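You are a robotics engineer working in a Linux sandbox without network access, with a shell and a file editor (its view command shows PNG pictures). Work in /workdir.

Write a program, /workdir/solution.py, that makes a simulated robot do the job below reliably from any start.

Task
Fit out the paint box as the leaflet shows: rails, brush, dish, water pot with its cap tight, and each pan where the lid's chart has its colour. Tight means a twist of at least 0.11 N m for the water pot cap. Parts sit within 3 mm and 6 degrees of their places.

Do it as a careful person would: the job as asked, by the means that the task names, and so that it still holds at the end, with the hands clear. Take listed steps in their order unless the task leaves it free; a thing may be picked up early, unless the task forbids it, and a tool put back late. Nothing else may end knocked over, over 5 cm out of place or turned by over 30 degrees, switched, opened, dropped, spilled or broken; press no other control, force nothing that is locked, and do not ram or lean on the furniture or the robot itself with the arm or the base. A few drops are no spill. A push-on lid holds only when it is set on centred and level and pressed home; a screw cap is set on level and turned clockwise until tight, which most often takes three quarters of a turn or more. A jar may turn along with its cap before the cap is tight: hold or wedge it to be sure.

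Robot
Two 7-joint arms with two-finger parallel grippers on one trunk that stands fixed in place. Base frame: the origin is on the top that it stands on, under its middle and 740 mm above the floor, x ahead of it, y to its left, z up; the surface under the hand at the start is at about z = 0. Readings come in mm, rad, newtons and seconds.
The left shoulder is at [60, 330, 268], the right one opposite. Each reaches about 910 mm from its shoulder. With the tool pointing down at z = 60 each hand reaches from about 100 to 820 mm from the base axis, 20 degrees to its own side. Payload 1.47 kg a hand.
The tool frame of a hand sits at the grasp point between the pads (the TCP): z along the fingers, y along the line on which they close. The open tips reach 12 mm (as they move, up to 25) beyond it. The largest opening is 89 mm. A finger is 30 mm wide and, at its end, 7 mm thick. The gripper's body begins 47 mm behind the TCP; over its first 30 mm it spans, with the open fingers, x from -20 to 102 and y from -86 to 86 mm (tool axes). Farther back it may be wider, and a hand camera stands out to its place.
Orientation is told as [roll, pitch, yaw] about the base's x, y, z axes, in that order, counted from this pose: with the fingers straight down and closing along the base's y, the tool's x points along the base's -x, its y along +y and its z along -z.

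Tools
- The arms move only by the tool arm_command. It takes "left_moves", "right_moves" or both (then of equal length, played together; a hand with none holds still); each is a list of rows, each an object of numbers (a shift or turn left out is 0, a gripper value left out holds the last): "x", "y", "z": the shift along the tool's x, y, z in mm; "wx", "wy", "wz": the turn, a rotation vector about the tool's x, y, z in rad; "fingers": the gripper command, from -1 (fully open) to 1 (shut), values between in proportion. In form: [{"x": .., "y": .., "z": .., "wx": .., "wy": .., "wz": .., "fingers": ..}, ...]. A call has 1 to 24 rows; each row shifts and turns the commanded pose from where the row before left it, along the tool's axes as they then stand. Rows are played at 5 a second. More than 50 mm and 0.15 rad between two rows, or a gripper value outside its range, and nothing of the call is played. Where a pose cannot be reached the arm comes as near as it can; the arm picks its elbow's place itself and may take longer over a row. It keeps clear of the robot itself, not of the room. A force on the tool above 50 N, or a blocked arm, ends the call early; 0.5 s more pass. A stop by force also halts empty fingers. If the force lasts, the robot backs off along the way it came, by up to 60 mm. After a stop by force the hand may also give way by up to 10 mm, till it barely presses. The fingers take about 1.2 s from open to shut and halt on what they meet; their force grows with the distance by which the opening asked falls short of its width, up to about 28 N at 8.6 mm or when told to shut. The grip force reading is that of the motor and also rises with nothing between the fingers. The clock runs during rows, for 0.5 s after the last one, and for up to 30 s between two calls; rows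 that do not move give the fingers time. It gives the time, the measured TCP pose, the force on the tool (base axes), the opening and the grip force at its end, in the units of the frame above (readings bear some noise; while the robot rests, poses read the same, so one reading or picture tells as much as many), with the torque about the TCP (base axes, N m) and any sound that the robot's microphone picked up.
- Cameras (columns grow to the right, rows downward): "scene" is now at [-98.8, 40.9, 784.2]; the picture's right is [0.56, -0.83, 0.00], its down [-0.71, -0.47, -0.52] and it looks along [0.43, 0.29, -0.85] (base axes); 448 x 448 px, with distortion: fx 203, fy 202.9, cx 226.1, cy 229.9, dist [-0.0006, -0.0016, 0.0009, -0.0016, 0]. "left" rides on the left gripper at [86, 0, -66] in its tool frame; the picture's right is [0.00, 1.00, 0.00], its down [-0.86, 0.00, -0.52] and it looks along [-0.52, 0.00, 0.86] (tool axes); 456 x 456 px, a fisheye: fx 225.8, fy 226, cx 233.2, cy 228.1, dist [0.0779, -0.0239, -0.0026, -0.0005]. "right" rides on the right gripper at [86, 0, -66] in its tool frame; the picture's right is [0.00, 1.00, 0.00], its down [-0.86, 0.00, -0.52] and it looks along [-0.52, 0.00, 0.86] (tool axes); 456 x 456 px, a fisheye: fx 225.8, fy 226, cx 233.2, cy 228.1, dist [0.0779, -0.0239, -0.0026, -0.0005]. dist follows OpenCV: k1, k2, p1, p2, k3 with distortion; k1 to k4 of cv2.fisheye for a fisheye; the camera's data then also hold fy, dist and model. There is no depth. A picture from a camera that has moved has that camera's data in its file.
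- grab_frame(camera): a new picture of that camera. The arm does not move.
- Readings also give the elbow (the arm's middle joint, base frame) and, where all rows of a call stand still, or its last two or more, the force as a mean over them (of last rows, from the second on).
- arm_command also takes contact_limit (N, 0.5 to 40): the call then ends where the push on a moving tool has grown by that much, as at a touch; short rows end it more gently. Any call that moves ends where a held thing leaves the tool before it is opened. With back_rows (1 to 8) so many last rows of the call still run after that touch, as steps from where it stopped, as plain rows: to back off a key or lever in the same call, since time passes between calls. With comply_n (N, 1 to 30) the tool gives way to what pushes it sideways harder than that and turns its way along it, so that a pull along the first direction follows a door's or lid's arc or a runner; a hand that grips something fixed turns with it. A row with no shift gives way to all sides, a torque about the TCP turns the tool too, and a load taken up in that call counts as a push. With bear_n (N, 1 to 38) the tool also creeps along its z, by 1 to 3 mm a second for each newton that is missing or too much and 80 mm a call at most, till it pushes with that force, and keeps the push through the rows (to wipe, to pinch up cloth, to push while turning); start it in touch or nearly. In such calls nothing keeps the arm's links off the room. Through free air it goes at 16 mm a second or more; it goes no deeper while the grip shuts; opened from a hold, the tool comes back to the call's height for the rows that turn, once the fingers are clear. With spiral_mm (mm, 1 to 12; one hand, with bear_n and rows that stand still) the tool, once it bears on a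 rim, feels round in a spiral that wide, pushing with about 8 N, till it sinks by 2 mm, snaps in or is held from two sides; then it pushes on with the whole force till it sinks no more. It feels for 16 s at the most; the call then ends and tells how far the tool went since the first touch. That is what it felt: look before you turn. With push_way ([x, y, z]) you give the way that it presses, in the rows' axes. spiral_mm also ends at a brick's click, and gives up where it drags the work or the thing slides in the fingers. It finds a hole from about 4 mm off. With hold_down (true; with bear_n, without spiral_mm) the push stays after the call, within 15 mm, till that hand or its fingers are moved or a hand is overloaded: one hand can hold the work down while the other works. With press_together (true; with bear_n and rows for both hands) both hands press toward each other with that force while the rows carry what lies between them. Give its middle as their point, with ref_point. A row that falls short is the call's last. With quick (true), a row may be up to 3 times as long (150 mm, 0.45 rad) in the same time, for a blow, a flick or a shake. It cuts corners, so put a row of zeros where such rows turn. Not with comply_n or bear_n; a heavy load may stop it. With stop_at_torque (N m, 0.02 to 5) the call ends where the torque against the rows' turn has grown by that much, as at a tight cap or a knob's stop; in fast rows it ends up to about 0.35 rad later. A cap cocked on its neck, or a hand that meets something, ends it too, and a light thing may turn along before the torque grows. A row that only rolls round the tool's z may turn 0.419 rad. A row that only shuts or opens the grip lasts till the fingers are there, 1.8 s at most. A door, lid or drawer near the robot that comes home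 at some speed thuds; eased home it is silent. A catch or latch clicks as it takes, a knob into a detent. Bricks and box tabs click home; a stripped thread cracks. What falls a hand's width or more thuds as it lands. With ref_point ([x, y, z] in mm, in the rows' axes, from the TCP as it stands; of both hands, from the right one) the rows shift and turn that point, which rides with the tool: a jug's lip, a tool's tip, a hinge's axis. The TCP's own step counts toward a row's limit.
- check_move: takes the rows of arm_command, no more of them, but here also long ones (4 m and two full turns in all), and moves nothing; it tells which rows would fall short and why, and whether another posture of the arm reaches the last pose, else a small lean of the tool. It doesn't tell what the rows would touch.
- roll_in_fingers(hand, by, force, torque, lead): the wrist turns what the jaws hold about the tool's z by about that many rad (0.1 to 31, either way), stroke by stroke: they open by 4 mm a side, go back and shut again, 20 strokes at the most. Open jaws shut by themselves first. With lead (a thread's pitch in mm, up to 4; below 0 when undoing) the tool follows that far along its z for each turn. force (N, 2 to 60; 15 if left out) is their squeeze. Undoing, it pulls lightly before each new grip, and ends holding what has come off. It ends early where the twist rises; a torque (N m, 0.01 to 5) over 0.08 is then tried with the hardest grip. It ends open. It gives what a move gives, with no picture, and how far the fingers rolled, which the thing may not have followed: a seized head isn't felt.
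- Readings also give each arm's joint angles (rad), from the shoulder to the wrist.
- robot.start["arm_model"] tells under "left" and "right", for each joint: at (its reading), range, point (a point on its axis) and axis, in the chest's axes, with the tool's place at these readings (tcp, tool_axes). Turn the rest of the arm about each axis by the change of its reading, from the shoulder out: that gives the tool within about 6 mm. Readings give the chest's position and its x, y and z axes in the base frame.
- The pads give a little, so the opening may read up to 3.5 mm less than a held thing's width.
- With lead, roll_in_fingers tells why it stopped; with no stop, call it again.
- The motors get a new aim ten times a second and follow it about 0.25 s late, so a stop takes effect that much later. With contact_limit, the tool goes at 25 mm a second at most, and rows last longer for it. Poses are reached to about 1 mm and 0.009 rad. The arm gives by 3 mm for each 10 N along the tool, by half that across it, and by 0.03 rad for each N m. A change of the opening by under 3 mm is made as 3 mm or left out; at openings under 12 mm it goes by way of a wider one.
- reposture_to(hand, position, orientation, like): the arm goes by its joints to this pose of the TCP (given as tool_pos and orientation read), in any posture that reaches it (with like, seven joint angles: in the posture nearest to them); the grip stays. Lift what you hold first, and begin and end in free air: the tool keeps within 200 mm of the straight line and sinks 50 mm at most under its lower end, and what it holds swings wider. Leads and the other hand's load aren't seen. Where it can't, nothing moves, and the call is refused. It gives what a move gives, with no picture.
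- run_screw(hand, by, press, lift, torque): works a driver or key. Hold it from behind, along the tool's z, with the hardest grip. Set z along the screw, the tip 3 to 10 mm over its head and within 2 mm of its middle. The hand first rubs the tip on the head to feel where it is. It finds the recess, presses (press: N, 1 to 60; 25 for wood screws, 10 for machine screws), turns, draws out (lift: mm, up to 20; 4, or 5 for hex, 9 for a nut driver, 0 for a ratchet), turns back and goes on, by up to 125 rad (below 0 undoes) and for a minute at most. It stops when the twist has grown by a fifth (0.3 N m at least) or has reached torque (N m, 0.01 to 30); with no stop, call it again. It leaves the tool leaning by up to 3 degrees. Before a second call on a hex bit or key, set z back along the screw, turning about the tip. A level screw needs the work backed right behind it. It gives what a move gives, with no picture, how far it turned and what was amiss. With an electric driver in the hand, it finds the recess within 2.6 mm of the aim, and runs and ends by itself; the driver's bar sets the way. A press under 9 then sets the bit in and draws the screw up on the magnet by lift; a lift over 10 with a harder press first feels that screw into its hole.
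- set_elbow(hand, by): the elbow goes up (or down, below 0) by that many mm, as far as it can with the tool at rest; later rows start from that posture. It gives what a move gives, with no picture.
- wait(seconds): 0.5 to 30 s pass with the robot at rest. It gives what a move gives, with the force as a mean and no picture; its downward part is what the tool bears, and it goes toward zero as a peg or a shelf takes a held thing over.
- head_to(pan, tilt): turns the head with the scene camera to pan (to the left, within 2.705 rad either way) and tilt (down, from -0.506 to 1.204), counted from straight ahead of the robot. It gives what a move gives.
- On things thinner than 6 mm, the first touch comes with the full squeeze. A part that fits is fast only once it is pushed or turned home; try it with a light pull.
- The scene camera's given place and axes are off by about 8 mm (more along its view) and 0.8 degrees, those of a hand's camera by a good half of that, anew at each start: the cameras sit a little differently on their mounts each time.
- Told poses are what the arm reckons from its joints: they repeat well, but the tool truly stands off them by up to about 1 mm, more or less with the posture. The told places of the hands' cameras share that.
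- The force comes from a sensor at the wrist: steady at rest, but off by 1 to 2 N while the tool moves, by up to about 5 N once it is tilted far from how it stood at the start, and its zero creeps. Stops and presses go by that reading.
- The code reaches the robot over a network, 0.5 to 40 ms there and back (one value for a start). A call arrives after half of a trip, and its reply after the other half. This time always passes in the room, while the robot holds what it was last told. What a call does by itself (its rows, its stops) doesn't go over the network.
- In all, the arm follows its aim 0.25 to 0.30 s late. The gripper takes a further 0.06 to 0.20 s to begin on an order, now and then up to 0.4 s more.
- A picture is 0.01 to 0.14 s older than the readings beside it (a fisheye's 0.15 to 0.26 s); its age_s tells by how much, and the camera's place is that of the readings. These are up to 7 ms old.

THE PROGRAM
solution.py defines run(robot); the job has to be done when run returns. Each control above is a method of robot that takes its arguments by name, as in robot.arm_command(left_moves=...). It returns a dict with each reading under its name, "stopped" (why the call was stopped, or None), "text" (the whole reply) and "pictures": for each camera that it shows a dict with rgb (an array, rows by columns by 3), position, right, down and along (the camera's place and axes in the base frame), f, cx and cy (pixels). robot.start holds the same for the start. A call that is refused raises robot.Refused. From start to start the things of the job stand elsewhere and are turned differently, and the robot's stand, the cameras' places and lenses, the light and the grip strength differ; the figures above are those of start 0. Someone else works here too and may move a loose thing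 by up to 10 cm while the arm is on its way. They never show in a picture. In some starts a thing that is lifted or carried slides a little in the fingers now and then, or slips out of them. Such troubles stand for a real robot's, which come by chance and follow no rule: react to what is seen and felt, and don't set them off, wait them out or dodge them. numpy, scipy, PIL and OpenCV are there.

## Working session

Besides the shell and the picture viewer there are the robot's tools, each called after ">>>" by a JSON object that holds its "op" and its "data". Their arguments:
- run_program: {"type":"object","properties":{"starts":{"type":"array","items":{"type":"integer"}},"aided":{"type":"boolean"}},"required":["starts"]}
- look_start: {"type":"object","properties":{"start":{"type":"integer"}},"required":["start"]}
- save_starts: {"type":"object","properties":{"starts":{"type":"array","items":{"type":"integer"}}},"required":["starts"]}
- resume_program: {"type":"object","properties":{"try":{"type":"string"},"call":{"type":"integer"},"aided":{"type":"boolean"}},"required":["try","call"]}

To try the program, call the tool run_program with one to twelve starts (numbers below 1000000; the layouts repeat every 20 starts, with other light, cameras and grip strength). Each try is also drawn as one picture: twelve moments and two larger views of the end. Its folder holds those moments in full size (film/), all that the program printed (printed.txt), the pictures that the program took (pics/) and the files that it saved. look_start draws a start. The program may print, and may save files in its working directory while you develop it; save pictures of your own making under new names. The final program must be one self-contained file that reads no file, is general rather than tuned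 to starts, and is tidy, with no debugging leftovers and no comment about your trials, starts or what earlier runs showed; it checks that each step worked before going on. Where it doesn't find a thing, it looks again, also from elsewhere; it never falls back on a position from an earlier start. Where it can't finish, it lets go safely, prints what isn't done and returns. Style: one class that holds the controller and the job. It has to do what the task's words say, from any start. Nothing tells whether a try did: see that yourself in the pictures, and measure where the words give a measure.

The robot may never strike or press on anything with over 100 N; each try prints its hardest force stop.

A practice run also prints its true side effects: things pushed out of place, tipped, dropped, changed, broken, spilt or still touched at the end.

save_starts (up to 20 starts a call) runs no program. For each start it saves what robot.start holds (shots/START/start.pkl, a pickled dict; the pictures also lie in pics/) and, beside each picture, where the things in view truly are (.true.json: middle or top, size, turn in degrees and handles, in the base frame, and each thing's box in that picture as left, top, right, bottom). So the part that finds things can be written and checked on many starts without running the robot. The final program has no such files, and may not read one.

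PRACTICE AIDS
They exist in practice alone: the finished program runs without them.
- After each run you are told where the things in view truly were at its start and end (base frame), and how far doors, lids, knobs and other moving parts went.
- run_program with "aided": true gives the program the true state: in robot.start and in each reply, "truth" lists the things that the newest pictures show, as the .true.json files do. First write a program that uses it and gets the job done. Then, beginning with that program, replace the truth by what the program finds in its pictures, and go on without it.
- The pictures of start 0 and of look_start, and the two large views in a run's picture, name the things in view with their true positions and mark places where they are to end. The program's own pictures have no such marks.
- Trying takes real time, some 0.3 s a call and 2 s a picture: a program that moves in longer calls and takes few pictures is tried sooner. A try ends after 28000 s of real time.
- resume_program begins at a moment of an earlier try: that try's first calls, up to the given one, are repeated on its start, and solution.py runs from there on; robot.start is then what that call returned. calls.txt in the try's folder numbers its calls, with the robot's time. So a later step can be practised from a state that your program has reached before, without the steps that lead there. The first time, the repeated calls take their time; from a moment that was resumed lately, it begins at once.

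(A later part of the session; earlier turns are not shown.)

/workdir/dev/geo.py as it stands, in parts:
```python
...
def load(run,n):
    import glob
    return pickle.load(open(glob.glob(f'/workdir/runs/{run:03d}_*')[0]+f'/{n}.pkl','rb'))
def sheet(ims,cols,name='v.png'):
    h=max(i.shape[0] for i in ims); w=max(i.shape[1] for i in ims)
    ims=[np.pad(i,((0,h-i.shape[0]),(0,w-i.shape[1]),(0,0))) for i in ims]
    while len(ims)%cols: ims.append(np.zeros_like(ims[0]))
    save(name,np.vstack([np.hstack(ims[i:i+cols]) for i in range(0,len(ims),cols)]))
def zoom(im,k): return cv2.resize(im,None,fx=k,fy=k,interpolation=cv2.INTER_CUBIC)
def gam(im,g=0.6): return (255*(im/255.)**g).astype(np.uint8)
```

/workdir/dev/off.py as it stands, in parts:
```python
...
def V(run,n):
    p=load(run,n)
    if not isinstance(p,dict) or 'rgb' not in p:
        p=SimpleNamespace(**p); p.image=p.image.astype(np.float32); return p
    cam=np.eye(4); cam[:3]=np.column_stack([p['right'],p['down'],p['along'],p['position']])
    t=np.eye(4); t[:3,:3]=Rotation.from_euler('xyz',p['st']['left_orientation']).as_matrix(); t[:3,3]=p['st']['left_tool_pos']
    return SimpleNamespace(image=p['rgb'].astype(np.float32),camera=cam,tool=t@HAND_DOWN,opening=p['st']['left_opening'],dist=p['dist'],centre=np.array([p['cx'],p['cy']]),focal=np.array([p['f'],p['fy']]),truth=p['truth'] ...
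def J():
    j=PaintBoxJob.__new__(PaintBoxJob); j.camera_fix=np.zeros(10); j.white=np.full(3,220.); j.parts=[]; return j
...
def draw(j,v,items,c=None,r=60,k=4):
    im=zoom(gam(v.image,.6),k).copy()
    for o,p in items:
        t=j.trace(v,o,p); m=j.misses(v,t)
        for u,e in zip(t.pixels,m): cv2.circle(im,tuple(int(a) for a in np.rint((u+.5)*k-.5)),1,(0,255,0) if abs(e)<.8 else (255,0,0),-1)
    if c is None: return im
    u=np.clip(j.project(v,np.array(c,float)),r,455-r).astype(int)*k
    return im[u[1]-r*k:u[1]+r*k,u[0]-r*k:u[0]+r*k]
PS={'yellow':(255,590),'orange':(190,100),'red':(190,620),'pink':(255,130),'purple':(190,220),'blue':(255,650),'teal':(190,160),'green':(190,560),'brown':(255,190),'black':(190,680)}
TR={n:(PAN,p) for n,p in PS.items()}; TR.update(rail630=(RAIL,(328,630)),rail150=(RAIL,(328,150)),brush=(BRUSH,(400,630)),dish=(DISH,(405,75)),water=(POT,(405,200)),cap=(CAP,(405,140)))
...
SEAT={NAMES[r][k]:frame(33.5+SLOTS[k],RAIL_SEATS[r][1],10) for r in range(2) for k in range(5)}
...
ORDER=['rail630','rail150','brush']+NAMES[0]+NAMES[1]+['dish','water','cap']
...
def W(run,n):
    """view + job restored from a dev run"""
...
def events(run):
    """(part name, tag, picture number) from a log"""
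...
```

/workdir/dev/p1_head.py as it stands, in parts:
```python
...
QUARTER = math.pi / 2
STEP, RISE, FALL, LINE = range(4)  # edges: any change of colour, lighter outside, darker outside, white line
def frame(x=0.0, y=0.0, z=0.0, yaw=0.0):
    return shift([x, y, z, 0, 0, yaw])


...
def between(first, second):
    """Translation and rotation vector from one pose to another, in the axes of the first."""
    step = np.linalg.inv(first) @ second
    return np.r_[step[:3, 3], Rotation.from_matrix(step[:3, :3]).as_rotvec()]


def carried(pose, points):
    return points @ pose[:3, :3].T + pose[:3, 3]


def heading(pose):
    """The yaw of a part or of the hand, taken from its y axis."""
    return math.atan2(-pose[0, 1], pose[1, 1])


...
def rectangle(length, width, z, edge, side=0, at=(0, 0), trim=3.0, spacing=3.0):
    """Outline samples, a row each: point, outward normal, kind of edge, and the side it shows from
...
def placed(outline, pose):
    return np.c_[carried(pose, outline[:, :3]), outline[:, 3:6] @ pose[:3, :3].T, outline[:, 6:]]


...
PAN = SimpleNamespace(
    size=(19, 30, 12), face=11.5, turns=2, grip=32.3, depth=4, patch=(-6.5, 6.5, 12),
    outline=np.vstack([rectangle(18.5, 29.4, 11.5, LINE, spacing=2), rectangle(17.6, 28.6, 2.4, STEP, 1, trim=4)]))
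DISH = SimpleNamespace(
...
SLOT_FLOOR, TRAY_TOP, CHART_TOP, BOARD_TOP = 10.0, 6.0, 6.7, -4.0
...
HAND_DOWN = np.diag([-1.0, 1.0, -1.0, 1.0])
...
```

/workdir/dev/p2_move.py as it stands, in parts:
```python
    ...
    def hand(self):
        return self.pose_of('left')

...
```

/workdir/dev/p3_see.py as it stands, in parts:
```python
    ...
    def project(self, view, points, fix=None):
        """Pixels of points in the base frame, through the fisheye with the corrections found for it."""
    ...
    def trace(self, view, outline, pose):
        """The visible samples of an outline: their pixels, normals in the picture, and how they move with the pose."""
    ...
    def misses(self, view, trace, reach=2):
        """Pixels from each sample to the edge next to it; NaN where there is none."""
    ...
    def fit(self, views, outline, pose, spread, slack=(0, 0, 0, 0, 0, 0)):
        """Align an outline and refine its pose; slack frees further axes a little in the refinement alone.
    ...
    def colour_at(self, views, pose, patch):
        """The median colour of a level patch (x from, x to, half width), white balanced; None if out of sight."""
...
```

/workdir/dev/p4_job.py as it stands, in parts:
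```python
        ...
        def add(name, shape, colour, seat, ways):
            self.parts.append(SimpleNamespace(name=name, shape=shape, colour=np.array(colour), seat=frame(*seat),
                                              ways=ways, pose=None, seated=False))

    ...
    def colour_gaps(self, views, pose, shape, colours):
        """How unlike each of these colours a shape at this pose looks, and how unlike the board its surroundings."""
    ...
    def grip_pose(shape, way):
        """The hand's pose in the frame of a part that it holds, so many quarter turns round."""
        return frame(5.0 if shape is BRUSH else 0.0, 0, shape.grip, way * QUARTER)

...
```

View /workdir/pics/v.png

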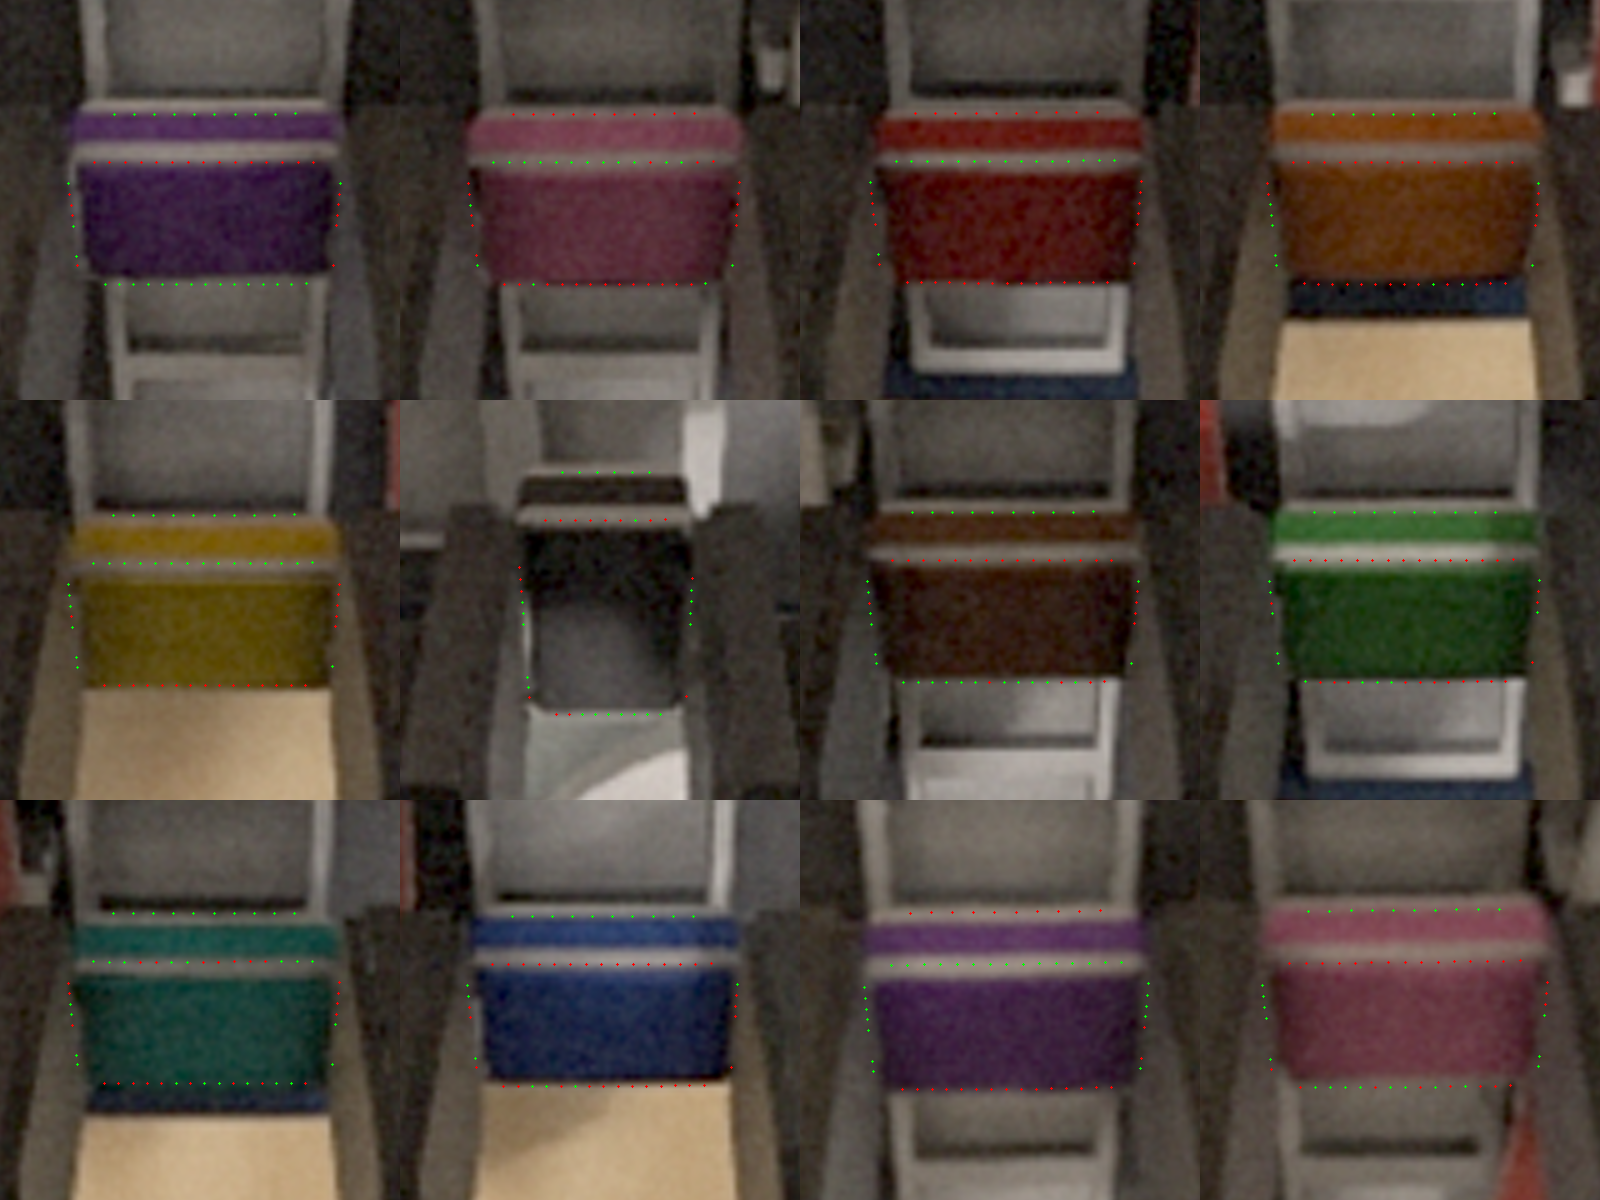

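```bash
cd /workdir; python3 - <<'EOF'
import json,glob
seen={}
for s in range(20):
    for f in glob.glob(f'shots/{s}/**/*.true.json',recursive=True):
        t=json.load(open(f)); t=t if isinstance(t,list) else t.get('things',t)
        for o in t: seen.setdefault(o['name'],set()).add(str([o.get(k) for k in ('centre','yaw')]))
for k,v in seen.items(): print(k,len(v),list(v)[:3])
EOF
cd dev; cat dims.py; ls ../runs/013_start0/*.pkl | xargs -n1 basename | tr '\n' ' '
cat > /tmp/a.py <<'EOF'
from off import *
j=J(); j.camera_fix=np.load('/tmp/fix5.npy')
ims=[]
for n in ('red','blue','black'):
    for tag in ('hover','grip','near','after'):
        v=V(13,f'{n}_{tag}')
        c=[*PS[n],17] if tag in('hover','grip') else (frame(228,390,13,QUARTER)@SEAT[n])[:3,3]+[0,0,8]
        ims.append(draw(j,v,[],c=c,r=40,k=5))
sheet(ims,4)
EOF
python3 - < /tmp/a.py
```

```text
pan rail 2 ['[[328.0, 150.0, 16.0], -90.0]', '[[328.0, 630.0, 16.0], -90.0]']
yellow paint pan 1 ['[[255.0, 590.0, 15.0], -90.0]']
orange paint pan 1 ['[[190.0, 100.0, 15.0], -90.0]']
red paint pan 1 ['[[190.0, 620.0, 15.0], -90.0]']
pink paint pan 1 ['[[255.0, 130.0, 15.0], -90.0]']
purple paint pan 1 ['[[190.0, 220.0, 15.0], -90.0]']
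blue paint pan 1 ['[[255.0, 650.0, 15.0], -90.0]']
teal paint pan 1 ['[[190.0, 160.0, 15.0], -90.0]']
green paint pan 1 ['[[190.0, 560.0, 15.0], -90.0]']
brown paint pan 1 ['[[255.0, 190.0, 15.0], -90.0]']
black paint pan 1 ['[[190.0, 680.0, 15.0], -90.0]']
red travel brush 1 ['[[400.0, 630.0, 23.0], -90.0]']
square mixing dish 1 ['[[405.0, 75.0, 17.0], -90.0]']
square water pot 1 ['[[405.0, 200.0, 24.0], -90.0]']
water pot cap 1 ['[[405.0, 140.0, 14.0], -90.0]']
from off import *
import os
from scipy.optimize import least_squares
M={'pan':(lambda d:np.vstack([rectangle(d[0],d[1],d[2],LINE,spacing=2),rectangle(d[3],d[3]+11,d[4],STEP,1,trim=4)]),[18.3,29.2,11.3,16,0.3]),
'rail':(lambda d:np.vstack([rectangle(d[0],d[1],d[2],STEP),rectangle(d[3],d[3]-103,0,STEP,1)]+[rectangle(d[4],d[5],d[2],STEP,at=(x,0)) for x in SLOTS]),[139,36,14,139,20,31]),
'dish':(lambda d:np.vstack([rectangle(d[0],d[0]-10,d[1],STEP,trim=7),rectangle(d[2],d[2]-10,d[3],STEP,trim=7),rectangle(d[4],d[4]-10,d[5],STEP,1,trim=7)]),[49.6,14.5,45,14.5,46.5,.5]),
'pot':(lambda d:np.vstack([rectangle(d[0],d[0],d[1],STEP,trim=5),rectangle(d[2],d[2],d[3],STEP,1,trim=5),circle(d[4],d[5],RISE)]),[39.5,19,39.5,.5,10.5,27]),
'cap':(lambda d:np.vstack([circle(d[0],d[1],STEP),circle(d[2],d[3],STEP,1)]),[14.7,10,14.7,0.5])}
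import sys
for name,(mk,d) in M.items():
    data=[]
    for run in (5,13):
        j=J(); j.camera_fix=np.load('/tmp/fix5.npy')
        for f in sorted(glob.glob(f'/workdir/runs/{run:03d}_*/*.pkl')):
            v=V(run,os.path.basename(f)[:-4])
            for t in v.truth:
                if t['name'].endswith(name) and t['foot_top_z'][0]==9 and t['yaw']==-90:
                    p=frame(*t['centre'][:2],9,QUARTER)
                    if np.linalg.norm(p[:3,3]-v.camera[:3,3])<230 and j.trace(v,mk(d),p).keep.mean()>.5: data.append([v,p,p])
    data=data[::max(1,len(data)//40)]; d0=np.array(d,float); d=d0.copy()
    for it in range(4):
        obs=[];sup=[]
        for r in data:
            v=r[0]; r[2],s=j.fit([v],mk(d),r[1],(2,2,0,0,0,0),(2,2,0,0,0,.02)); t=j.trace(v,mk(d),r[2]); m=j.misses(v,t,3); ok=np.isfinite(m); sup.append(s)
            obs.append((np.flatnonzero(t.keep)[ok],(t.pixels+m[:,None]*t.across)[ok],t.across[ok]))
        n=len(d)
        def f(x):
            o=mk(x[:n])[:,:3] if len(mk(x[:n]))==len(mk(d)) else None
            if o is None: o=mk(d)[:,:3]+sum((mk(d+1e-4*e)[:,:3]-mk(d)[:,:3])/1e-4*c for e,c in zip(np.eye(n),x[:n]-d))
            P=x[n:].reshape(-1,3)
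            return np.concatenate([((j.project(r[0],carried(r[1]@frame(p[0],p[1],0,p[2]),o[i]))-e)*a).sum(1) for r,p,(i,e,a) in zip(data,P,obs)]+[np.repeat(P[:,:2].ravel()*.4,8),(x[:n]-d0)*.3])
        x=least_squares(f,np.r_[d,np.ravel([between(r[1],r[2])[[0,1,5]] for r in data])],loss='cauchy',f_scale=.5,x_scale='jac',max_nfev=6).x; d=x[:n]
        print(name,len(data),d,round(np.mean(sup),2),x[n:].reshape(-1,3).std(0),flush=True)
black_above.pkl black_after.pkl black_grip.pkl black_hover.pkl black_near.pkl blue_above.pkl blue_after.pkl blue_grip.pkl blue_hover.pkl blue_near.pkl brown_above.pkl brown_after.pkl brown_grip.pkl brown_hover.pkl brown_near.pkl brush_above.pkl brush_after.pkl brush_grip.pkl brush_hover.pkl brush_near.pkl c0.pkl c1.pkl c2.pkl c3.pkl c4.pkl c5.pkl c6.pkl c7.pkl cap_above.pkl cap_after.pkl cap_grip.pkl cap_hover.pkl cap_near.pkl cap_on.pkl dish_above.pkl dish_after.pkl dish_grip.pkl dish_hover.pkl dish_near.pkl end.pkl first.pkl green_hover.pkl orange_above.pkl orange_after.pkl orange_grip.pkl orange_hover.pkl orange_near.pkl pink_above.pkl pink_after.pkl pink_grip.pkl pink_hover.pkl pink_near.pkl purple_above.pkl purple_after.pkl purple_grip.pkl purple_hover.pkl purple_near.pkl rail150_above.pkl rail150_after.pkl rail150_grip.pkl rail150_hover.pkl rail150_near.pkl rail630_above.pkl rail630_after.pkl rail630_grip.pkl rail630_hover.pkl rail630_near.pkl red_above.pkl red_after.pkl red_grip.pkl red_hover.pkl red_near.pkl teal_above.pkl teal_after.pkl teal_grip.pkl teal_hover.pkl teal_near.pkl water_above.pkl water_after.pkl water_grip.pkl water_hover.pkl water_near.pkl yellow_above.pkl yellow_after.pkl yellow_grip.pkl yellow_hover.pkl yellow_near.pkl 
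```

View /workdir/pics/v.png

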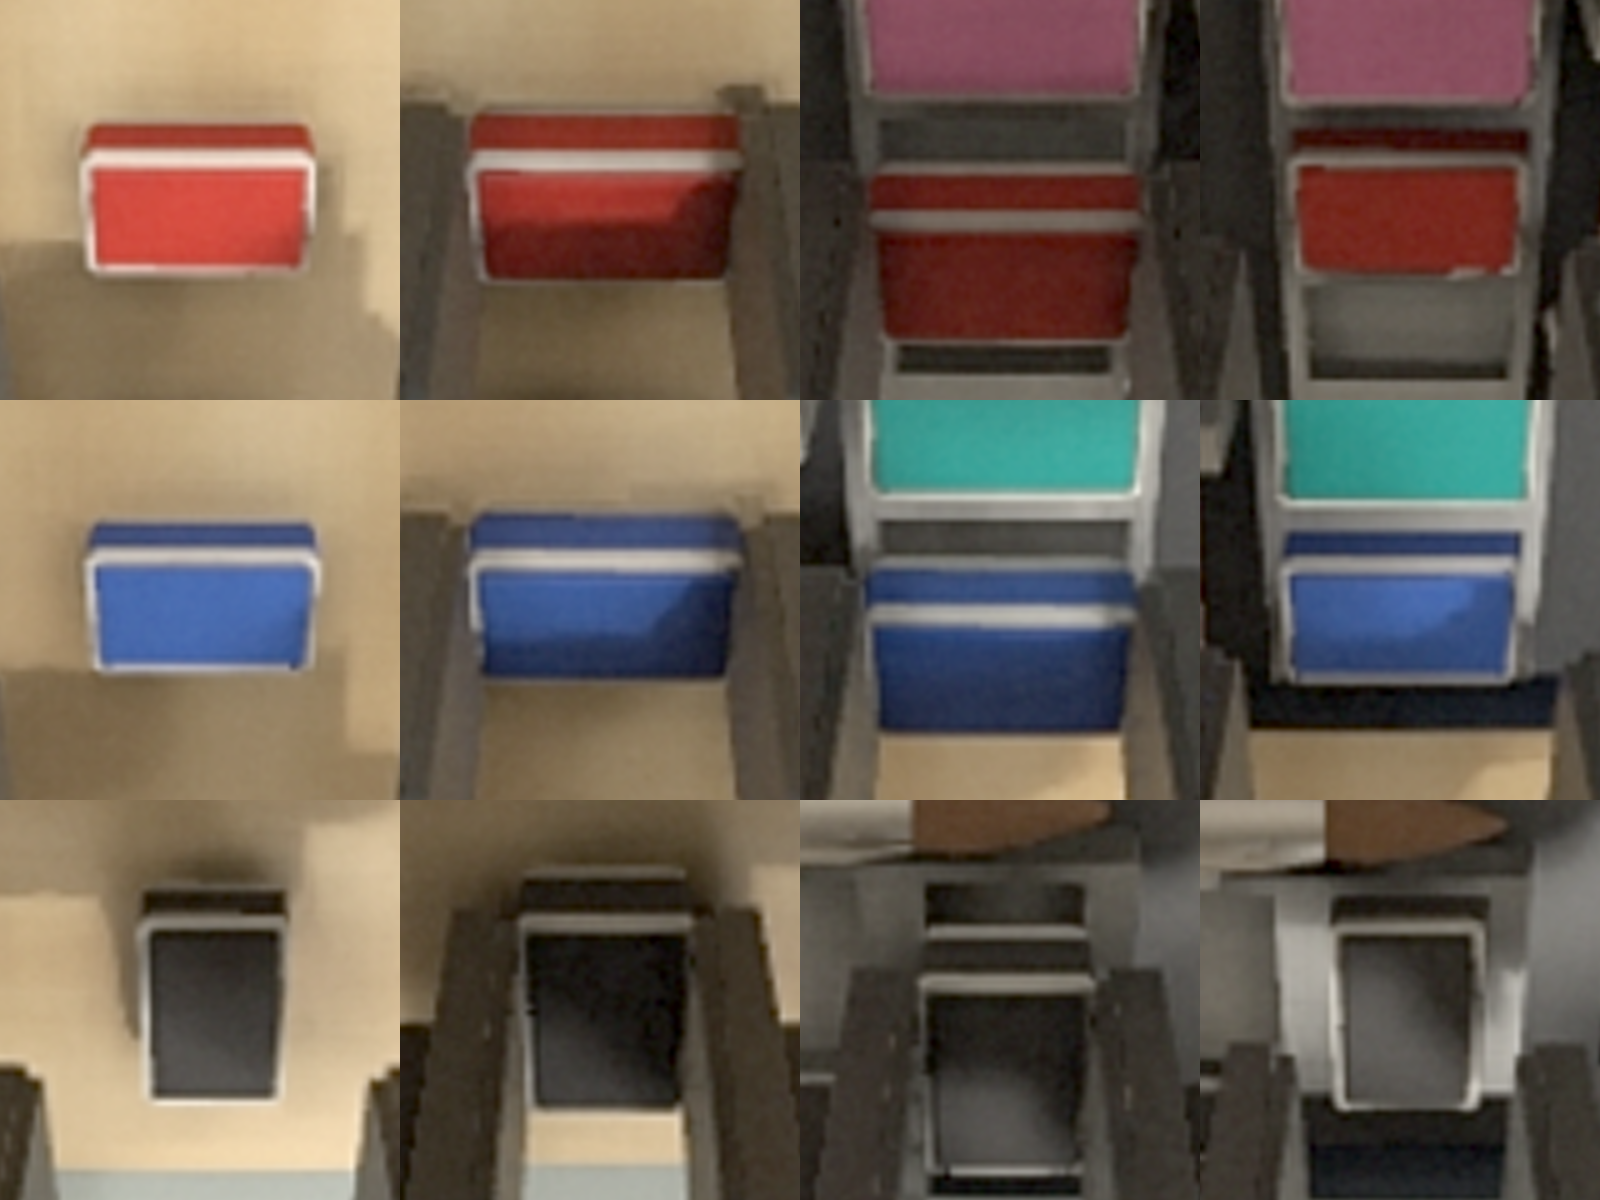

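```bash
cd /workdir/dev; cat > /tmp/a.py <<'EOF'
from off import *
from scipy.optimize import least_squares
data=[]
j=J(); j.camera_fix=np.load('/tmp/fix5.npy')
for n in PS:
    for tag in ('hover','grip'):
        if n!='green': data.append([V(13,f'{n}_{tag}'),frame(*PS[n],9,QUARTER),None,j,tag])
for run in ('015_start22','015_start21'):
  for part,tag,n in events(run):
    if tag=='hover' and part.startswith('pan'):
        j,v=W(run,n)
        for t in v.truth:
            if t['name'].endswith('pan') and t['foot_top_z'][0]==9 and tuple(t['centre'][:2]) in PS.values() and np.linalg.norm(j.hand[:2,3]-t['centre'][:2])<5: data.append([v,frame(*t['centre'][:2],9,QUARTER),None,j,'hover'+run[-2:]])
mk=lambda d:np.vstack([rectangle(d[0],d[1],d[2],STEP,spacing=2),rectangle(19,30,d[3],LINE,1,trim=4),rectangle(19,30,d[4],STEP,1,trim=4)])
d0=np.array([17.4,28.4,12,11,3.5]); d=d0.copy()
for it in range(4):
        obs=[];sup=[]
        for r in data:
            v=r[0];j=r[3]; r[2],s=j.fit([v],mk(d),r[1],(2,2,0,0,0,0),(2,2,0,0,0,.02)); t=j.trace(v,mk(d),r[2]); m=j.misses(v,t,3); ok=np.isfinite(m); sup.append(s)
            obs.append((np.flatnonzero(t.keep)[ok],(t.pixels+m[:,None]*t.across)[ok],t.across[ok]))
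        n=len(d)
        def f(x):
            o=mk(d)[:,:3]+sum((mk(d+1e-4*e)[:,:3]-mk(d)[:,:3])/1e-4*c for e,c in zip(np.eye(n),x[:n]-d))
            P=x[n:].reshape(-1,3)
            return np.concatenate([((r[3].project(r[0],carried(r[1]@frame(p[0],p[1],0,p[2]),o[i]))-e)*a).sum(1) for r,p,(i,e,a) in zip(data,P,obs)]+[np.repeat(P[:,:2].ravel()*.4,8),(x[:n]-d0)*.3])
        x=least_squares(f,np.r_[d,np.ravel([between(r[1],r[2])[[0,1,5]] for r in data])],loss='cauchy',f_scale=.5,x_scale='jac',max_nfev=5).x; d=x[:n]
        print(len(data),d,round(np.mean(sup),2),x[n:].reshape(-1,3).std(0),flush=True)
for name,o in (('old',PAN.outline),('new',mk(d))):
    R={}
    for v,p,_,j,tag in data:
        q,s=j.fit([v],o,p@frame(1.5,-1),(6,6,0,0,0,.15)); R.setdefault(tag,[]).append(np.r_[between(p,q)[[0,1,5]]*[1,1,57.3],s])
    for k,a in R.items(): print(name,k,len(a),np.mean(a,0),np.std(a,0),np.min(a,0)[-1].round(2))
EOF
time python3 - < /tmp/a.py
```

```text
38 [17.11 28.09 11.82 11.35  3.66] 0.86 [0.56 0.49 0.01]
38 [16.79 27.95 11.64 11.43  3.7 ] 0.89 [0.56 0.42 0.01]
38 [16.66 27.89 11.57 11.45  3.72] 0.92 [0.55 0.4  0.01]
38 [16.66 27.88 11.57 11.46  3.73] 0.92 [0.55 0.4  0.01]
old hover 9 [-0.87 -0.34 -0.14  0.94] [0.65 0.3  0.21 0.08] 0.78
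old grip 9 [ 0.27  0.35 -0.49  0.7 ] [0.48 0.23 0.5  0.12] 0.54
old hover22 10 [-0.31  0.21 -0.02  0.89] [0.38 0.2  0.55 0.15] 0.53
old hover21 10 [0.17 0.36 0.35 0.94] [0.46 0.25 0.68 0.1 ] 0.74
new hover 9 [-0.77 -0.48  0.06  0.95] [0.56 0.38 0.33 0.09] 0.7
new grip 9 [-0.04  0.26 -0.13  0.87] [0.37 0.21 0.4  0.1 ] 0.67
new hover22 10 [-0.2   0.14  0.06  0.93] [0.29 0.3  0.41 0.09] 0.72
new hover21 10 [0.36 0.27 0.29 0.93] [0.33 0.41 0.41 0.09] 0.7
real	0m9.603s
user	0m11.660s
sys	0m0.160s
```

```bash
cd /workdir/dev; python3 - <<'EOF'
s=open('p1_head.py').read()
s=s.replace("""outline=np.vstack([rectangle(18.5, 29.4, 11.5, LINE, spacing=2), rectangle(17.6, 28.6, 2.4, STEP, 1, trim=4)]))""",
"""outline=np.vstack([rectangle(16.7, 27.8, 11.6, STEP, spacing=2), rectangle(19, 30, 11.4, LINE, 1, trim=4),
                       rectangle(19, 30, 3.7, STEP, 1, trim=4)]))""")
open('p1_head.py','w').write(s)
EOF
cat > /tmp/a.py <<'EOF'
from off import *
def held(j,v,shape,way):
    hand=v.tool@HAND_DOWN; h=np.linalg.inv(j.grip_pose(shape,way)); turn=frame(yaw=heading(h))
    o,e=placed(shape.outline,turn),hand@frame(*h[:3,3])
    p,s=j.fit([v],o,e,(12,0,0,0,0,0),(0,1,.3,0,.003,.01)); return np.r_[between(e,p)[:3],s]
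j=J(); j.camera_fix=np.load('/tmp/fix5.npy')
for n in ORDER:
    if n=='green': continue
    way=1 if n in('black','dish','water') else 0
    print(n,*[held(j,V(13,f'{n}_{t}'),TR[n][0],way) for t in ('grip','above','near')])
for run in ('015_start22','015_start21'):
  for part,tag,n in events(run):
    if tag=='held':
        j,v=W(run,n); p=[q for q in j.parts if q.name==part][0]
        way=round(heading(j.hand)/QUARTER-1)%4
        print(run,part,held(j,v,p.shape,way))
EOF
time python3 - < /tmp/a.py
```

```text
rail630 [ 0.7  -0.1   0.48  0.91] [ 0.76 -0.19  0.45  0.9 ] [0.83 0.   0.4  0.93]
rail150 [-0.36 -0.09  0.08  0.92] [-0.57  0.09  0.49  0.9 ] [-0.49 -0.05  0.53  0.91]
brush [-0.76  0.08 -0.14  0.91] [-0.58  0.14  0.04  0.8 ] [-0.83  0.18 -0.02  0.87]
purple [1.06 0.3  0.28 0.94] [0.6  0.17 0.25 0.95] [ 0.9  -0.18  0.18  0.95]
pink [ 0.84 -0.05  0.22  0.62] [ 0.82 -0.04  0.2   0.77] [ 0.62 -0.    0.09  0.72]
red [1.02 0.23 0.28 0.84] [ 0.87 -0.08  0.28  0.75] [ 0.53 -0.18  0.28  0.97]
orange [-0.24  0.2   0.31  0.8 ] [0.28 0.04 0.25 0.92] [ 0.09 -0.08  0.28  0.95]
yellow [-0.14  0.17  0.27  0.77] [-0.12 -0.07  0.28  0.56] [-0.11  0.18  0.26  0.61]
black [0.36 0.64 0.17 0.83] [0.31 0.54 0.03 0.87] [ 0.33  0.5  -0.08  0.89]
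brown [ 0.72 -0.05  0.28  0.86] [ 0.49 -0.01  0.27  0.97] [ 0.74 -0.03  0.11  0.89]
teal [ 0.53 -0.06  0.32  0.94] [0.21 0.1  0.24 0.86] [0.18 0.12 0.16 0.92]
blue [-0.66 -0.05  0.16  0.94] [-0.58 -0.08  0.19  0.77] [-0.35 -0.05  0.18  0.78]
dish [-0.74 -0.25 -0.63  0.73] [-1.3   0.09 -0.07  0.64] [-1.72 -0.12 -0.01  0.65]
water [-0.17  0.09  0.21  0.76] [-0.6  -0.06 -0.02  0.79] [-0.4  -0.   -0.01  0.83]
cap [ 1.15 -0.22  0.03  0.63] [1.95 0.17 0.02 0.51] [1.61 0.42 0.   0.72]
015_start22 back rail [ 0.66  0.04 -0.05  0.87]
015_start22 front rail [1.41 0.17 0.23 0.84]
015_start22 brush [0.06 0.14 0.07 0.75]
015_start22 pan 1 of the back rail [-0.95  0.31  0.11  0.89]
015_start22 pan 2 of the back rail [0.33 0.32 0.15 0.62]
015_start22 pan 3 of the back rail [0.34 0.39 0.13 0.79]
015_start22 pan 4 of the back rail [-0.92  0.16  0.15  0.8 ]
015_start22 pan 5 of the back rail [1.38 0.16 0.1  0.7 ]
015_start22 pan 1 of the front rail [-0.15 -0.07  0.12  0.84]
015_start22 pan 2 of the front rail [-0.47  0.03  0.25  0.92]
015_start22 pan 3 of the front rail [-0.43  0.19  0.15  0.75]
015_start22 pan 4 of the front rail [1.04 0.21 0.13 0.9 ]
015_start22 pan 5 of the front rail [-0.44  0.46  0.15  0.76]
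015_start22 dish [-0.1  -0.2   0.36  0.56]
015_start22 water pot [ 0.16 -0.08  0.28  0.6 ]
015_start22 cap [ 0.23  0.19 -0.05  0.59]
015_start21 back rail [0.34 0.29 0.32 0.86]
015_start21 front rail [-0.09  0.26 -0.35  0.84]
015_start21 brush [-0.73  0.09 -0.01  0.79]
015_start21 pan 1 of the back rail [0.63 0.11 0.16 0.88]
015_start21 pan 2 of the back rail [-1.24  0.01  0.15  0.72]
015_start21 pan 3 of the back rail [ 1.24 -0.04  0.25  0.66]
015_start21 pan 4 of the back rail [-0.78 -0.27 -0.05  0.78]
015_start21 pan 5 of the back rail [ 1.02 -0.42  0.11  0.68]
015_start21 pan 1 of the front rail [-0.97  0.32  0.19  0.88]
015_start21 pan 2 of the front rail [-0.92  0.02  0.18  0.78]
015_start21 pan 3 of the front rail [-0.84 -0.11  0.09  0.92]
015_start21 pan 4 of the front rail [-0.72 -0.18  0.1   0.78]
015_start21 pan 5 of the front rail [-0.72 -0.    0.09  0.94]
015_start21 dish [ 0.04  0.21 -0.17  0.53]
real	0m0.945s
user	0m1.088s
sys	0m0.044s
```

```bash
cd /workdir; awk '/===== pan 3 of the back/,/===== pan 4 of the back/' runs/015_start22/log.txt | sed 's/ q\[[^]]*\]//' | cut -c1-200; awk '/===== pan 5 of the front/,/LOST/' runs/015_start21/log.txt | sed 's/ q\[[^]]*\]//' | cut -c1-300; awk '/===== cap/,0' runs/015_start22/log.txt | sed 's/ q\[[^]]*\]//' | cut -c1-420 | tail -18
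```

```text
===== pan 3 of the back rail <189.7 619.7 9.0 88.8> [0.78 0.14 0.11]
  #176 258.2  left_moves=1 [301.00 330.10 109.30] [0.00 -0.00 1.57] F[-0.20 -0.20 -0.20] T[0.01 -0.02 -0.01] op88.60 
  #177 check 'every row is in reach'
  #178 check 'every row is in reach'
  #179 261.2  left_moves=12 [189.70 619.80 84.80] [-0.00 0.00 1.55] F[-0.10 -0.20 -0.40] T[0.02 0.01 -0.01] op43.60 
  #180 look, real 419
hover <190.1 619.7 9.0 89.9> 0.90
  #181 262.3  left_moves=2 [189.80 620.10 63.50] [0.00 -0.00 1.57] F[-0.30 -0.50 0.40] T[0.05 -0.01 0.00] op43.60 
  #182 263.9  left_moves=5 contact_limit=5 [190.70 619.30 41.30] [0.00 -0.00 1.57] F[-0.10 -0.50 0.10] T[0.06 0.01 -0.01] op43.60 
  #183 265.0  left_moves=1 [190.60 619.20 41.30] [0.00 -0.00 1.56] F[0.00 -0.30 0.50] T[0.07 0.03 -0.01] op29.90 
  #184 266.6  left_moves=5 [190.70 619.20 84.90] [0.00 -0.00 1.56] F[0.00 0.00 -0.10] T[-0.01 0.03 0.00] op29.90 
  #185 268.9  left_moves=9 [258.20 423.60 86.00] [-0.01 0.01 1.57] F[-0.20 -0.30 -0.10] T[0.03 -0.01 -0.01] op29.90 
  #186 look, real 430
box <227.3 390.0 13.5 89.9>
held (0.3 0.5 0.2 | 0.0 -0.1 -0.1) 0.52 (-1.1 0.6 2.4 | -0.0 -4.0 -0.1) 0.94
  #187 270.1  left_moves=3 [257.30 426.30 65.60] [0.01 0.06 1.57] F[0.30 0.10 -0.50] T[-0.03 0.07 -0.01] op29.90 
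  #188 271.7  left_moves=7 contact_limit=3 [258.80 426.30 59.20] [0.01 0.07 1.57] F[-0.40 -0.50 1.00] T[0.03 0.01 -0.01] op29.90 stopped in row 5 (left hand): touch
  #189 272.7  left_moves=2 bear_n=4 [258.90 426.40 59.00] [0.00 0.07 1.57] F[-1.10 -0.90 3.30] T[0.04 -0.05 -0.01] op29.90 
  #190 274.4  left_moves=17 bear_n=4 contact_limit=5 [257.60 426.10 55.50] [-0.01 0.07 1.56] F[0.10 -0.40 0.90] T[-0.02 0.07 0.00] op29.90 stopped in row 7 (left hand): touch
  #191 275.4  left_moves=2 bear_n=4 [257.70 426.10 55.40] [-0.00 0.07 1.56] F[0.20 -0.50 3.30] T[-0.04 0.14 0.00] op29.90 
  #192 276.2  left_moves=14 bear_n=4 contact_limit=5 [257.80 426.10 55.40] [0.00 0.07 1.56] F[-0.20 -0.20 0.30] T[0.00 0.03 -0.01] op29.90 stopped in row 2 (left hand): touch
  #193 277.2  left_moves=2 bear_n=4 [258.00 426.10 55.30] [0.00 0.07 1.56] F[-0.90 -1.00 6.90] T[0.03 0.12 0.02] op29.90 
  #194 278.1  left_moves=2 bear_n=7 [258.10 426.10 55.30] [0.00 0.07 1.56] F[-1.00 -0.80 7.00] T[0.02 0.09 0.02] op29.90 
felt (-0.3 -0.2 1.9 | 0.1 0.2 -0.3)
  #195 280.1  left_moves=1 [258.10 426.10 55.40] [0.00 0.07 1.56] F[-0.20 0.20 -0.30] T[-0.03 0.02 -0.01] op33.80 
  #196 281.4  left_moves=4 [257.80 425.90 83.40] [-0.00 0.00 1.57] F[-0.30 0.00 -0.40] T[-0.01 -0.02 -0.01] op33.80 
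  #197 look, real 454
sits (0.6 -0.4 0.0 | 0.0 -0.0 -0.2) 0.74 <227.7 390.2 14.1 90.0>
===== pan 4 of the back rail <188.9 99.6 9.0 90.1> [0.95 0.46 0.08]
===== pan 5 of the front rail <254.5 650.6 9.0 90.3> [0.20 0.32 0.76]
  #375 495.6  left_moves=5 [299.10 328.90 109.50] [0.00 -0.00 1.57] F[0.30 0.20 0.40] T[-0.04 0.06 -0.01] op34.10 
  #376 check 'every row is in reach'
  #377 check 'every row is in reach'
  #378 498.5  left_moves=12 [255.30 651.50 83.90] [0.00 0.00 1.58] F[0.30 -0.30 -0.20] T[0.05 0.05 -0.01] op43.90 
  #379 look, real 809
hover <254.5 650.2 9.0 90.8> 0.88
  #380 499.5  left_moves=2 [255.30 649.60 63.50] [-0.01 0.00 1.58] F[0.20 -0.10 -0.10] T[0.02 0.02 -0.01] op43.90 
  #381 501.0  left_moves=5 contact_limit=5 [253.80 650.50 41.30] [0.00 0.00 1.58] F[0.50 -0.20 0.10] T[0.02 0.08 -0.01] op43.90 
  #382 502.4  left_moves=1 [253.80 650.40 41.40] [0.00 0.00 1.58] F[0.50 0.00 0.00] T[-0.01 0.08 -0.01] op30.00 
  #383 503.9  left_moves=5 [254.00 650.50 85.80] [0.00 0.00 1.58] F[0.40 -0.10 -0.30] T[0.01 0.07 -0.02] op30.00 
  #384 505.0  left_moves=8 [226.60 564.80 84.10] [-0.01 -0.00 1.58] F[0.40 -0.20 0.00] T[0.02 0.06 -0.01] op0.00 stopped in row 4 (left hand): the held thing left the tool; the commanded pose is now the measured one
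  #385 look, real 820
LOST
  #475 623.1  left_moves=1 [404.80 139.70 37.10] [0.00 0.00 -3.14] F[-0.10 -0.10 -0.90] T[-0.01 0.00 -0.01] op29.90 
  #476 624.6  left_moves=5 [404.80 139.40 85.50] [0.00 0.00 3.14] F[0.30 0.20 -1.20] T[-0.05 0.07 -0.02] op29.90 
  #477 627.0  left_moves=9 [256.70 316.80 84.70] [0.00 -0.01 3.14] F[0.30 0.00 -0.60] T[-0.02 0.06 -0.02] op29.90 
  #478 look, real 1009
box <228.8 390.1 12.9 89.9>
held (-0.1 0.2 -0.0 | 0.0 0.0 0.0) 0.61 (-1.6 0.3 1.4 | 0.0 2.8 0.0) 0.75
  #479 628.0  left_moves=2 [257.90 317.20 78.30] [0.00 0.00 -3.14] F[0.10 0.00 -0.80] T[-0.01 0.04 -0.02] op29.90 
  #480 630.0  left_moves=6 contact_limit=3 [257.90 315.50 66.80] [0.00 0.00 -3.14] F[0.40 -0.10 -0.20] T[-0.04 0.10 -0.02] op29.90 stopped in row 6 (left hand): touch
  #481 631.0  left_moves=2 bear_n=4 [258.00 315.50 66.70] [0.00 0.00 -3.14] F[-0.70 0.00 5.40] T[-0.02 0.14 -0.02] op29.90 
  #482 631.9  left_moves=2 bear_n=7 [258.00 315.50 66.60] [0.00 0.00 -3.14] F[-1.50 -0.10 8.80] T[-0.01 0.15 -0.02] op29.90 
felt (-0.1 0.9 -0.4 | -0.0 0.1 0.0)
  #483 636.9  left_moves=22 bear_n=5 stop_at_torque=0.15 [258.30 316.20 65.40] [0.00 0.01 0.27] F[-2.20 -0.10 7.60] T[0.00 0.04 0.01] op29.90 
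  #484 673.9 roll_in_fingers by=9 force=15 torque=0.20 lead=3.00 [257.40 316.30 64.50] [0.00 0.00 -0.24] F[-0.10 -0.20 -0.40] T[0.01 0.01 -0.02] op45.70 fingers rolled: 6.632 strokes: 5 stopped: the twist at the wrist rose to the torque asked for
  #485 675.0  left_moves=3 [257.50 315.80 84.60] [0.00 0.00 -0.24] F[0.10 -0.10 -0.70] T[0.00 0.04 -0.02] op45.70 
  #486 look, real 1099
sits (-0.6 0.5 0.0 | -0.0 -0.0 -0.0) 0.85 <228.9 390.8 13.2 89.9>
  #487 678.4  left_moves=14 [300.10 330.50 110.40] [0.00 -0.00 1.57] F[-0.10 -0.40 -0.90] T[0.06 0.00 -0.02] op45.70 
  #488 679.8 reposture_to  [300.20 330.40 109.70] [0.00 0.00 1.57] F[-0.10 0.00 -0.70] T[-0.01 0.00 -0.02] op45.70 
```

```bash
cd /workdir/dev; cat > /tmp/a.py <<'EOF'
from off import *
for run in ('015_start22','015_start21'):
  j,_=W(run,36)
  for n in (8,10,12,14,16,18,24,26,28,30):
      _,v=W(run,n); c=j.colour_at([v],j.box@frame(-45,-136,CHART_TOP),(-6,6,50)); g=[j.colour_at([v],j.box@frame(x,-70,BOARD_TOP),(-8,8,120)) for x in (-140,140)]
      print(n,*[None if a is None else (a*j.white).round() for a in [c]+g])
  print(j.white,j.ground)
  for part,tag,n in events(run):
    if tag in('hover','sits') and part.startswith('pan'):
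        j,v=W(run,n); k=[q.name for q in j.parts].index(part); p=j.parts[k]
        t=[t for t in v.truth if t['name'].startswith(ORDER[k]+' paint')]
        if not t: continue
        pose=frame(*t[0]['centre'][:2],t[0]['foot_top_z'][0],math.radians(t[0]['yaw']))
        gaps,st=j.colour_gaps([v],pose,PAN,np.array([q.colour for q in j.parts[3:13]]))
        seen=j.colour_at([v],pose@frame(z=11.5),PAN.patch)
        o=[i for i in np.argsort(gaps) if i!=k-3][0]
        if seen is not None: print(tag,ORDER[k],p.colour,(seen*j.white).round(),'own %.2f rival %s %.2f strange %.2f'%(gaps[k-3],ORDER[3+o],gaps[o],st))
EOF
time python3 - < /tmp/a.py
```

```text
8 [202. 188. 172.] [150. 118.  81.] [167. 134.  90.]
10 [107.  95.  82.] [89. 68. 47.] [179. 140.  94.]
12 [128. 118. 104.] [25. 24. 25.] [130.  98.  65.]
14 [104.  92.  78.] None [26. 29. 37.]
16 [118. 106.  92.] [90. 72. 58.] [147. 114.  76.]
18 [203. 188. 171.] None [92. 75. 60.]
24 [223. 221. 211.] [135. 102.  69.] [34. 33. 40.]
26 [195. 181. 166.] [155. 122.  84.] [30. 29. 34.]
28 [220. 218. 210.] [37. 32. 32.] [158. 124.  82.]
30 None None [173. 138.  96.]
[123.26 111.89  97.92] [0.9  0.77 0.64]
hover purple [0.37 0.18 0.58] [51. 22. 68.] own 0.59 rival blue 1.98 strange 0.18
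sits purple [0.37 0.18 0.58] [41. 17. 52.] own 0.08 rival blue 2.09 strange 1.71
hover pink [0.95 0.45 0.72] [95. 37. 54.] own 0.41 rival brown 2.35 strange 0.76
hover pink [0.95 0.45 0.72] [105.  42.  60.] own 0.38 rival brown 2.36 strange 0.70
hover pink [0.95 0.45 0.72] [80. 30. 43.] own 2.40 rival brown 3.93 strange 0.92
hover red [0.78 0.14 0.11] [153.  26.  19.] own 0.41 rival orange 1.80 strange 0.57
sits red [0.78 0.14 0.11] [66.  9.  6.] own 2.69 rival orange 2.96 strange 0.67
hover orange [0.95 0.46 0.08] [100.  41.   4.] own 0.24 rival red 1.67 strange 1.02
sits orange [0.95 0.46 0.08] [76. 31.  4.] own 0.22 rival red 1.58 strange 3.84
hover yellow [0.9  0.77 0.04] [191. 150.   2.] own 0.46 rival orange 1.85 strange 0.59
hover yellow [0.9  0.77 0.04] [91. 67.  2.] own 0.20 rival orange 1.51 strange 2.35
hover yellow [0.9  0.77 0.04] [92. 67.  4.] own 0.21 rival orange 1.48 strange 2.20
hover yellow [0.9  0.77 0.04] [83. 60.  2.] own 0.23 rival orange 1.48 strange 2.75
hover black [0.17 0.16 0.16] [19. 16. 14.] own 0.19 rival brown 2.42 strange 0.41
sits black [0.17 0.16 0.16] [32. 28. 26.] own 0.16 rival pink 1.69 strange 1.31
hover brown [0.46 0.26 0.17] [48. 22.  8.] own 0.76 rival orange 1.13 strange 0.79
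sits brown [0.46 0.26 0.17] [36. 17.  6.] own 2.66 rival orange 1.91 strange 0.35
hover brown [0.46 0.26 0.17] [36. 16.  6.] own 2.60 rival orange 1.87 strange 0.02
hover green [0.23 0.61 0.23] [ 46. 118.  39.] own 0.54 rival teal 2.96 strange 0.66
sits green [0.23 0.61 0.23] [23. 57. 16.] own 1.78 rival teal 3.51 strange 0.80
hover teal [0.12 0.57 0.58] [12. 67. 61.] own 0.46 rival blue 2.47 strange 0.37
hover teal [0.12 0.57 0.58] [ 8. 44. 37.] own 0.25 rival blue 2.63 strange 1.70
hover blue [0.19 0.31 0.74] [ 28.  51. 121.] own 0.71 rival purple 2.55 strange 0.46
sits blue [0.19 0.31 0.74] [ 24.  43. 100.] own 0.51 rival purple 2.45 strange 1.73
8 [241. 219. 192.] [172. 131.  89.] [190. 151.  99.]
10 [126. 110.  90.] [108.  83.  56.] [203. 157. 102.]
12 [118. 103.  86.] [22. 20. 20.] [138. 102.  64.]
14 [100.  85.  70.] None [24. 26. 31.]
16 [132. 116.  97.] [53. 44. 42.] [158. 120.  77.]
18 [225. 204. 179.] None [62. 48. 43.]
24 [245. 229. 207.] [146. 110.  72.] [31. 32. 37.]
26 [207. 188. 166.] [164. 128.  85.] [32. 33. 36.]
28 [249. 233. 211.] [36. 33. 34.] [163. 123.  80.]
30 None None [180. 141.  96.]
[129.31 113.09  93.15] [0.95 0.82 0.64]
hover purple [0.39 0.18 0.62] [58. 25. 72.] own 0.48 rival blue 1.91 strange 0.02
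sits purple [0.39 0.18 0.62] [38. 17. 41.] own 0.30 rival pink 2.07 strange 2.08
hover purple [0.39 0.18 0.62] [42. 18. 46.] own 0.19 rival blue 2.12 strange 1.71
hover purple [0.39 0.18 0.62] [45. 21. 49.] own 0.26 rival blue 2.11 strange 2.01
hover pink [0.96 0.46 0.72] [115.  45.  62.] own 0.31 rival brown 2.37 strange 0.36
hover pink [0.96 0.46 0.72] [96. 37. 50.] own 0.14 rival black 1.83 strange 1.29
hover red [0.78 0.15 0.12] [180.  32.  23.] own 0.44 rival orange 1.80 strange 0.21
sits red [0.78 0.15 0.12] [74. 11.  6.] own 0.22 rival orange 1.83 strange 2.35
hover orange [0.96 0.48 0.08] [123.  51.   6.] own 0.44 rival yellow 1.71 strange 0.43
sits orange [0.96 0.48 0.08] [99. 40.  5.] own 0.18 rival red 1.62 strange 3.27
hover yellow [0.87 0.73 0.05] [207. 160.   3.] own 0.58 rival orange 1.85 strange 0.29
sits yellow [0.87 0.73 0.05] [95. 68.  3.] own 0.09 rival orange 1.49 strange 2.26
hover black [0.17 0.16 0.16] [31. 27. 24.] own 0.39 rival pink 2.49 strange 0.20
sits black [0.17 0.16 0.16] [17. 14. 11.] own 0.03 rival pink 1.72 strange 1.13
hover brown [0.46 0.27 0.17] [63. 31. 11.] own 0.66 rival orange 1.20 strange 0.26
sits brown [0.46 0.27 0.17] [45. 21.  8.] own 2.39 rival orange 1.79 strange 0.51
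hover brown [0.46 0.27 0.17] [41. 18.  6.] own 2.41 rival orange 1.70 strange 0.25
hover green [0.24 0.62 0.23] [ 46. 113.  36.] own 0.51 rival teal 2.82 strange 0.53
sits green [0.24 0.62 0.23] [38. 95. 29.] own 2.29 rival teal 3.51 strange 0.46
hover green [0.24 0.62 0.23] [21. 46. 13.] own 0.22 rival black 2.96 strange 1.17
hover teal [0.15 0.6  0.62] [14. 78. 67.] own 0.62 rival blue 2.47 strange 0.13
sits teal [0.15 0.6  0.62] [10. 47. 38.] own 0.29 rival blue 2.57 strange 1.01
hover blue [0.2  0.32 0.76] [ 35.  59. 130.] own 0.74 rival purple 2.51 strange 0.12
hover blue [0.2  0.32 0.76] [ 38.  64. 142.] own 0.73 rival purple 2.51 strange 0.19
sits blue [0.2  0.32 0.76] [ 30.  51. 112.] own 0.48 rival purple 2.39 strange 2.79
real	0m0.368s
user	0m0.508s
sys	0m0.051s
```

```bash
cd /workdir/dev; cat > /tmp/a.py <<'EOF'
from off import *
names={}
for n in (8,10,24,26,28,30,486):
    j,v=W('015_start22',n)
    for t in v.truth: names[t['name']]=t
for k,t in names.items():
    if 'pan' not in k: print(t)
ims=[zoom(gam(W('015_start22',n)[1].image,.7),1.5) for n in (8,10,26,486)]
sheet(ims,2)
EOF
python3 - < /tmp/a.py
```

```text
{'name': 'red travel brush', 'centre': [229.0, 424.0, 33.0], 'size': [130.0, 11.0, 11.0], 'yaw': -90.0, 'tilt': 0, 'foot_top_z': [28.0, 39.0]}
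{'name': 'square mixing dish', 'centre': [199.0, 316.0, 21.0], 'size': [50.0, 40.0, 15.0], 'yaw': -90.0, 'tilt': 0, 'foot_top_z': [13.0, 28.0]}
{'name': 'square water pot', 'centre': [257.0, 316.0, 28.0], 'size': [40.0, 40.0, 29.0], 'yaw': -90.0, 'tilt': 0, 'foot_top_z': [13.0, 42.0]}
{'name': 'water pot cap', 'centre': [257.0, 316.0, 39.0], 'size': [30.0, 30.0, 10.0], 'yaw': 90.0, 'tilt': 0, 'foot_top_z': [34.0, 44.0]}
```

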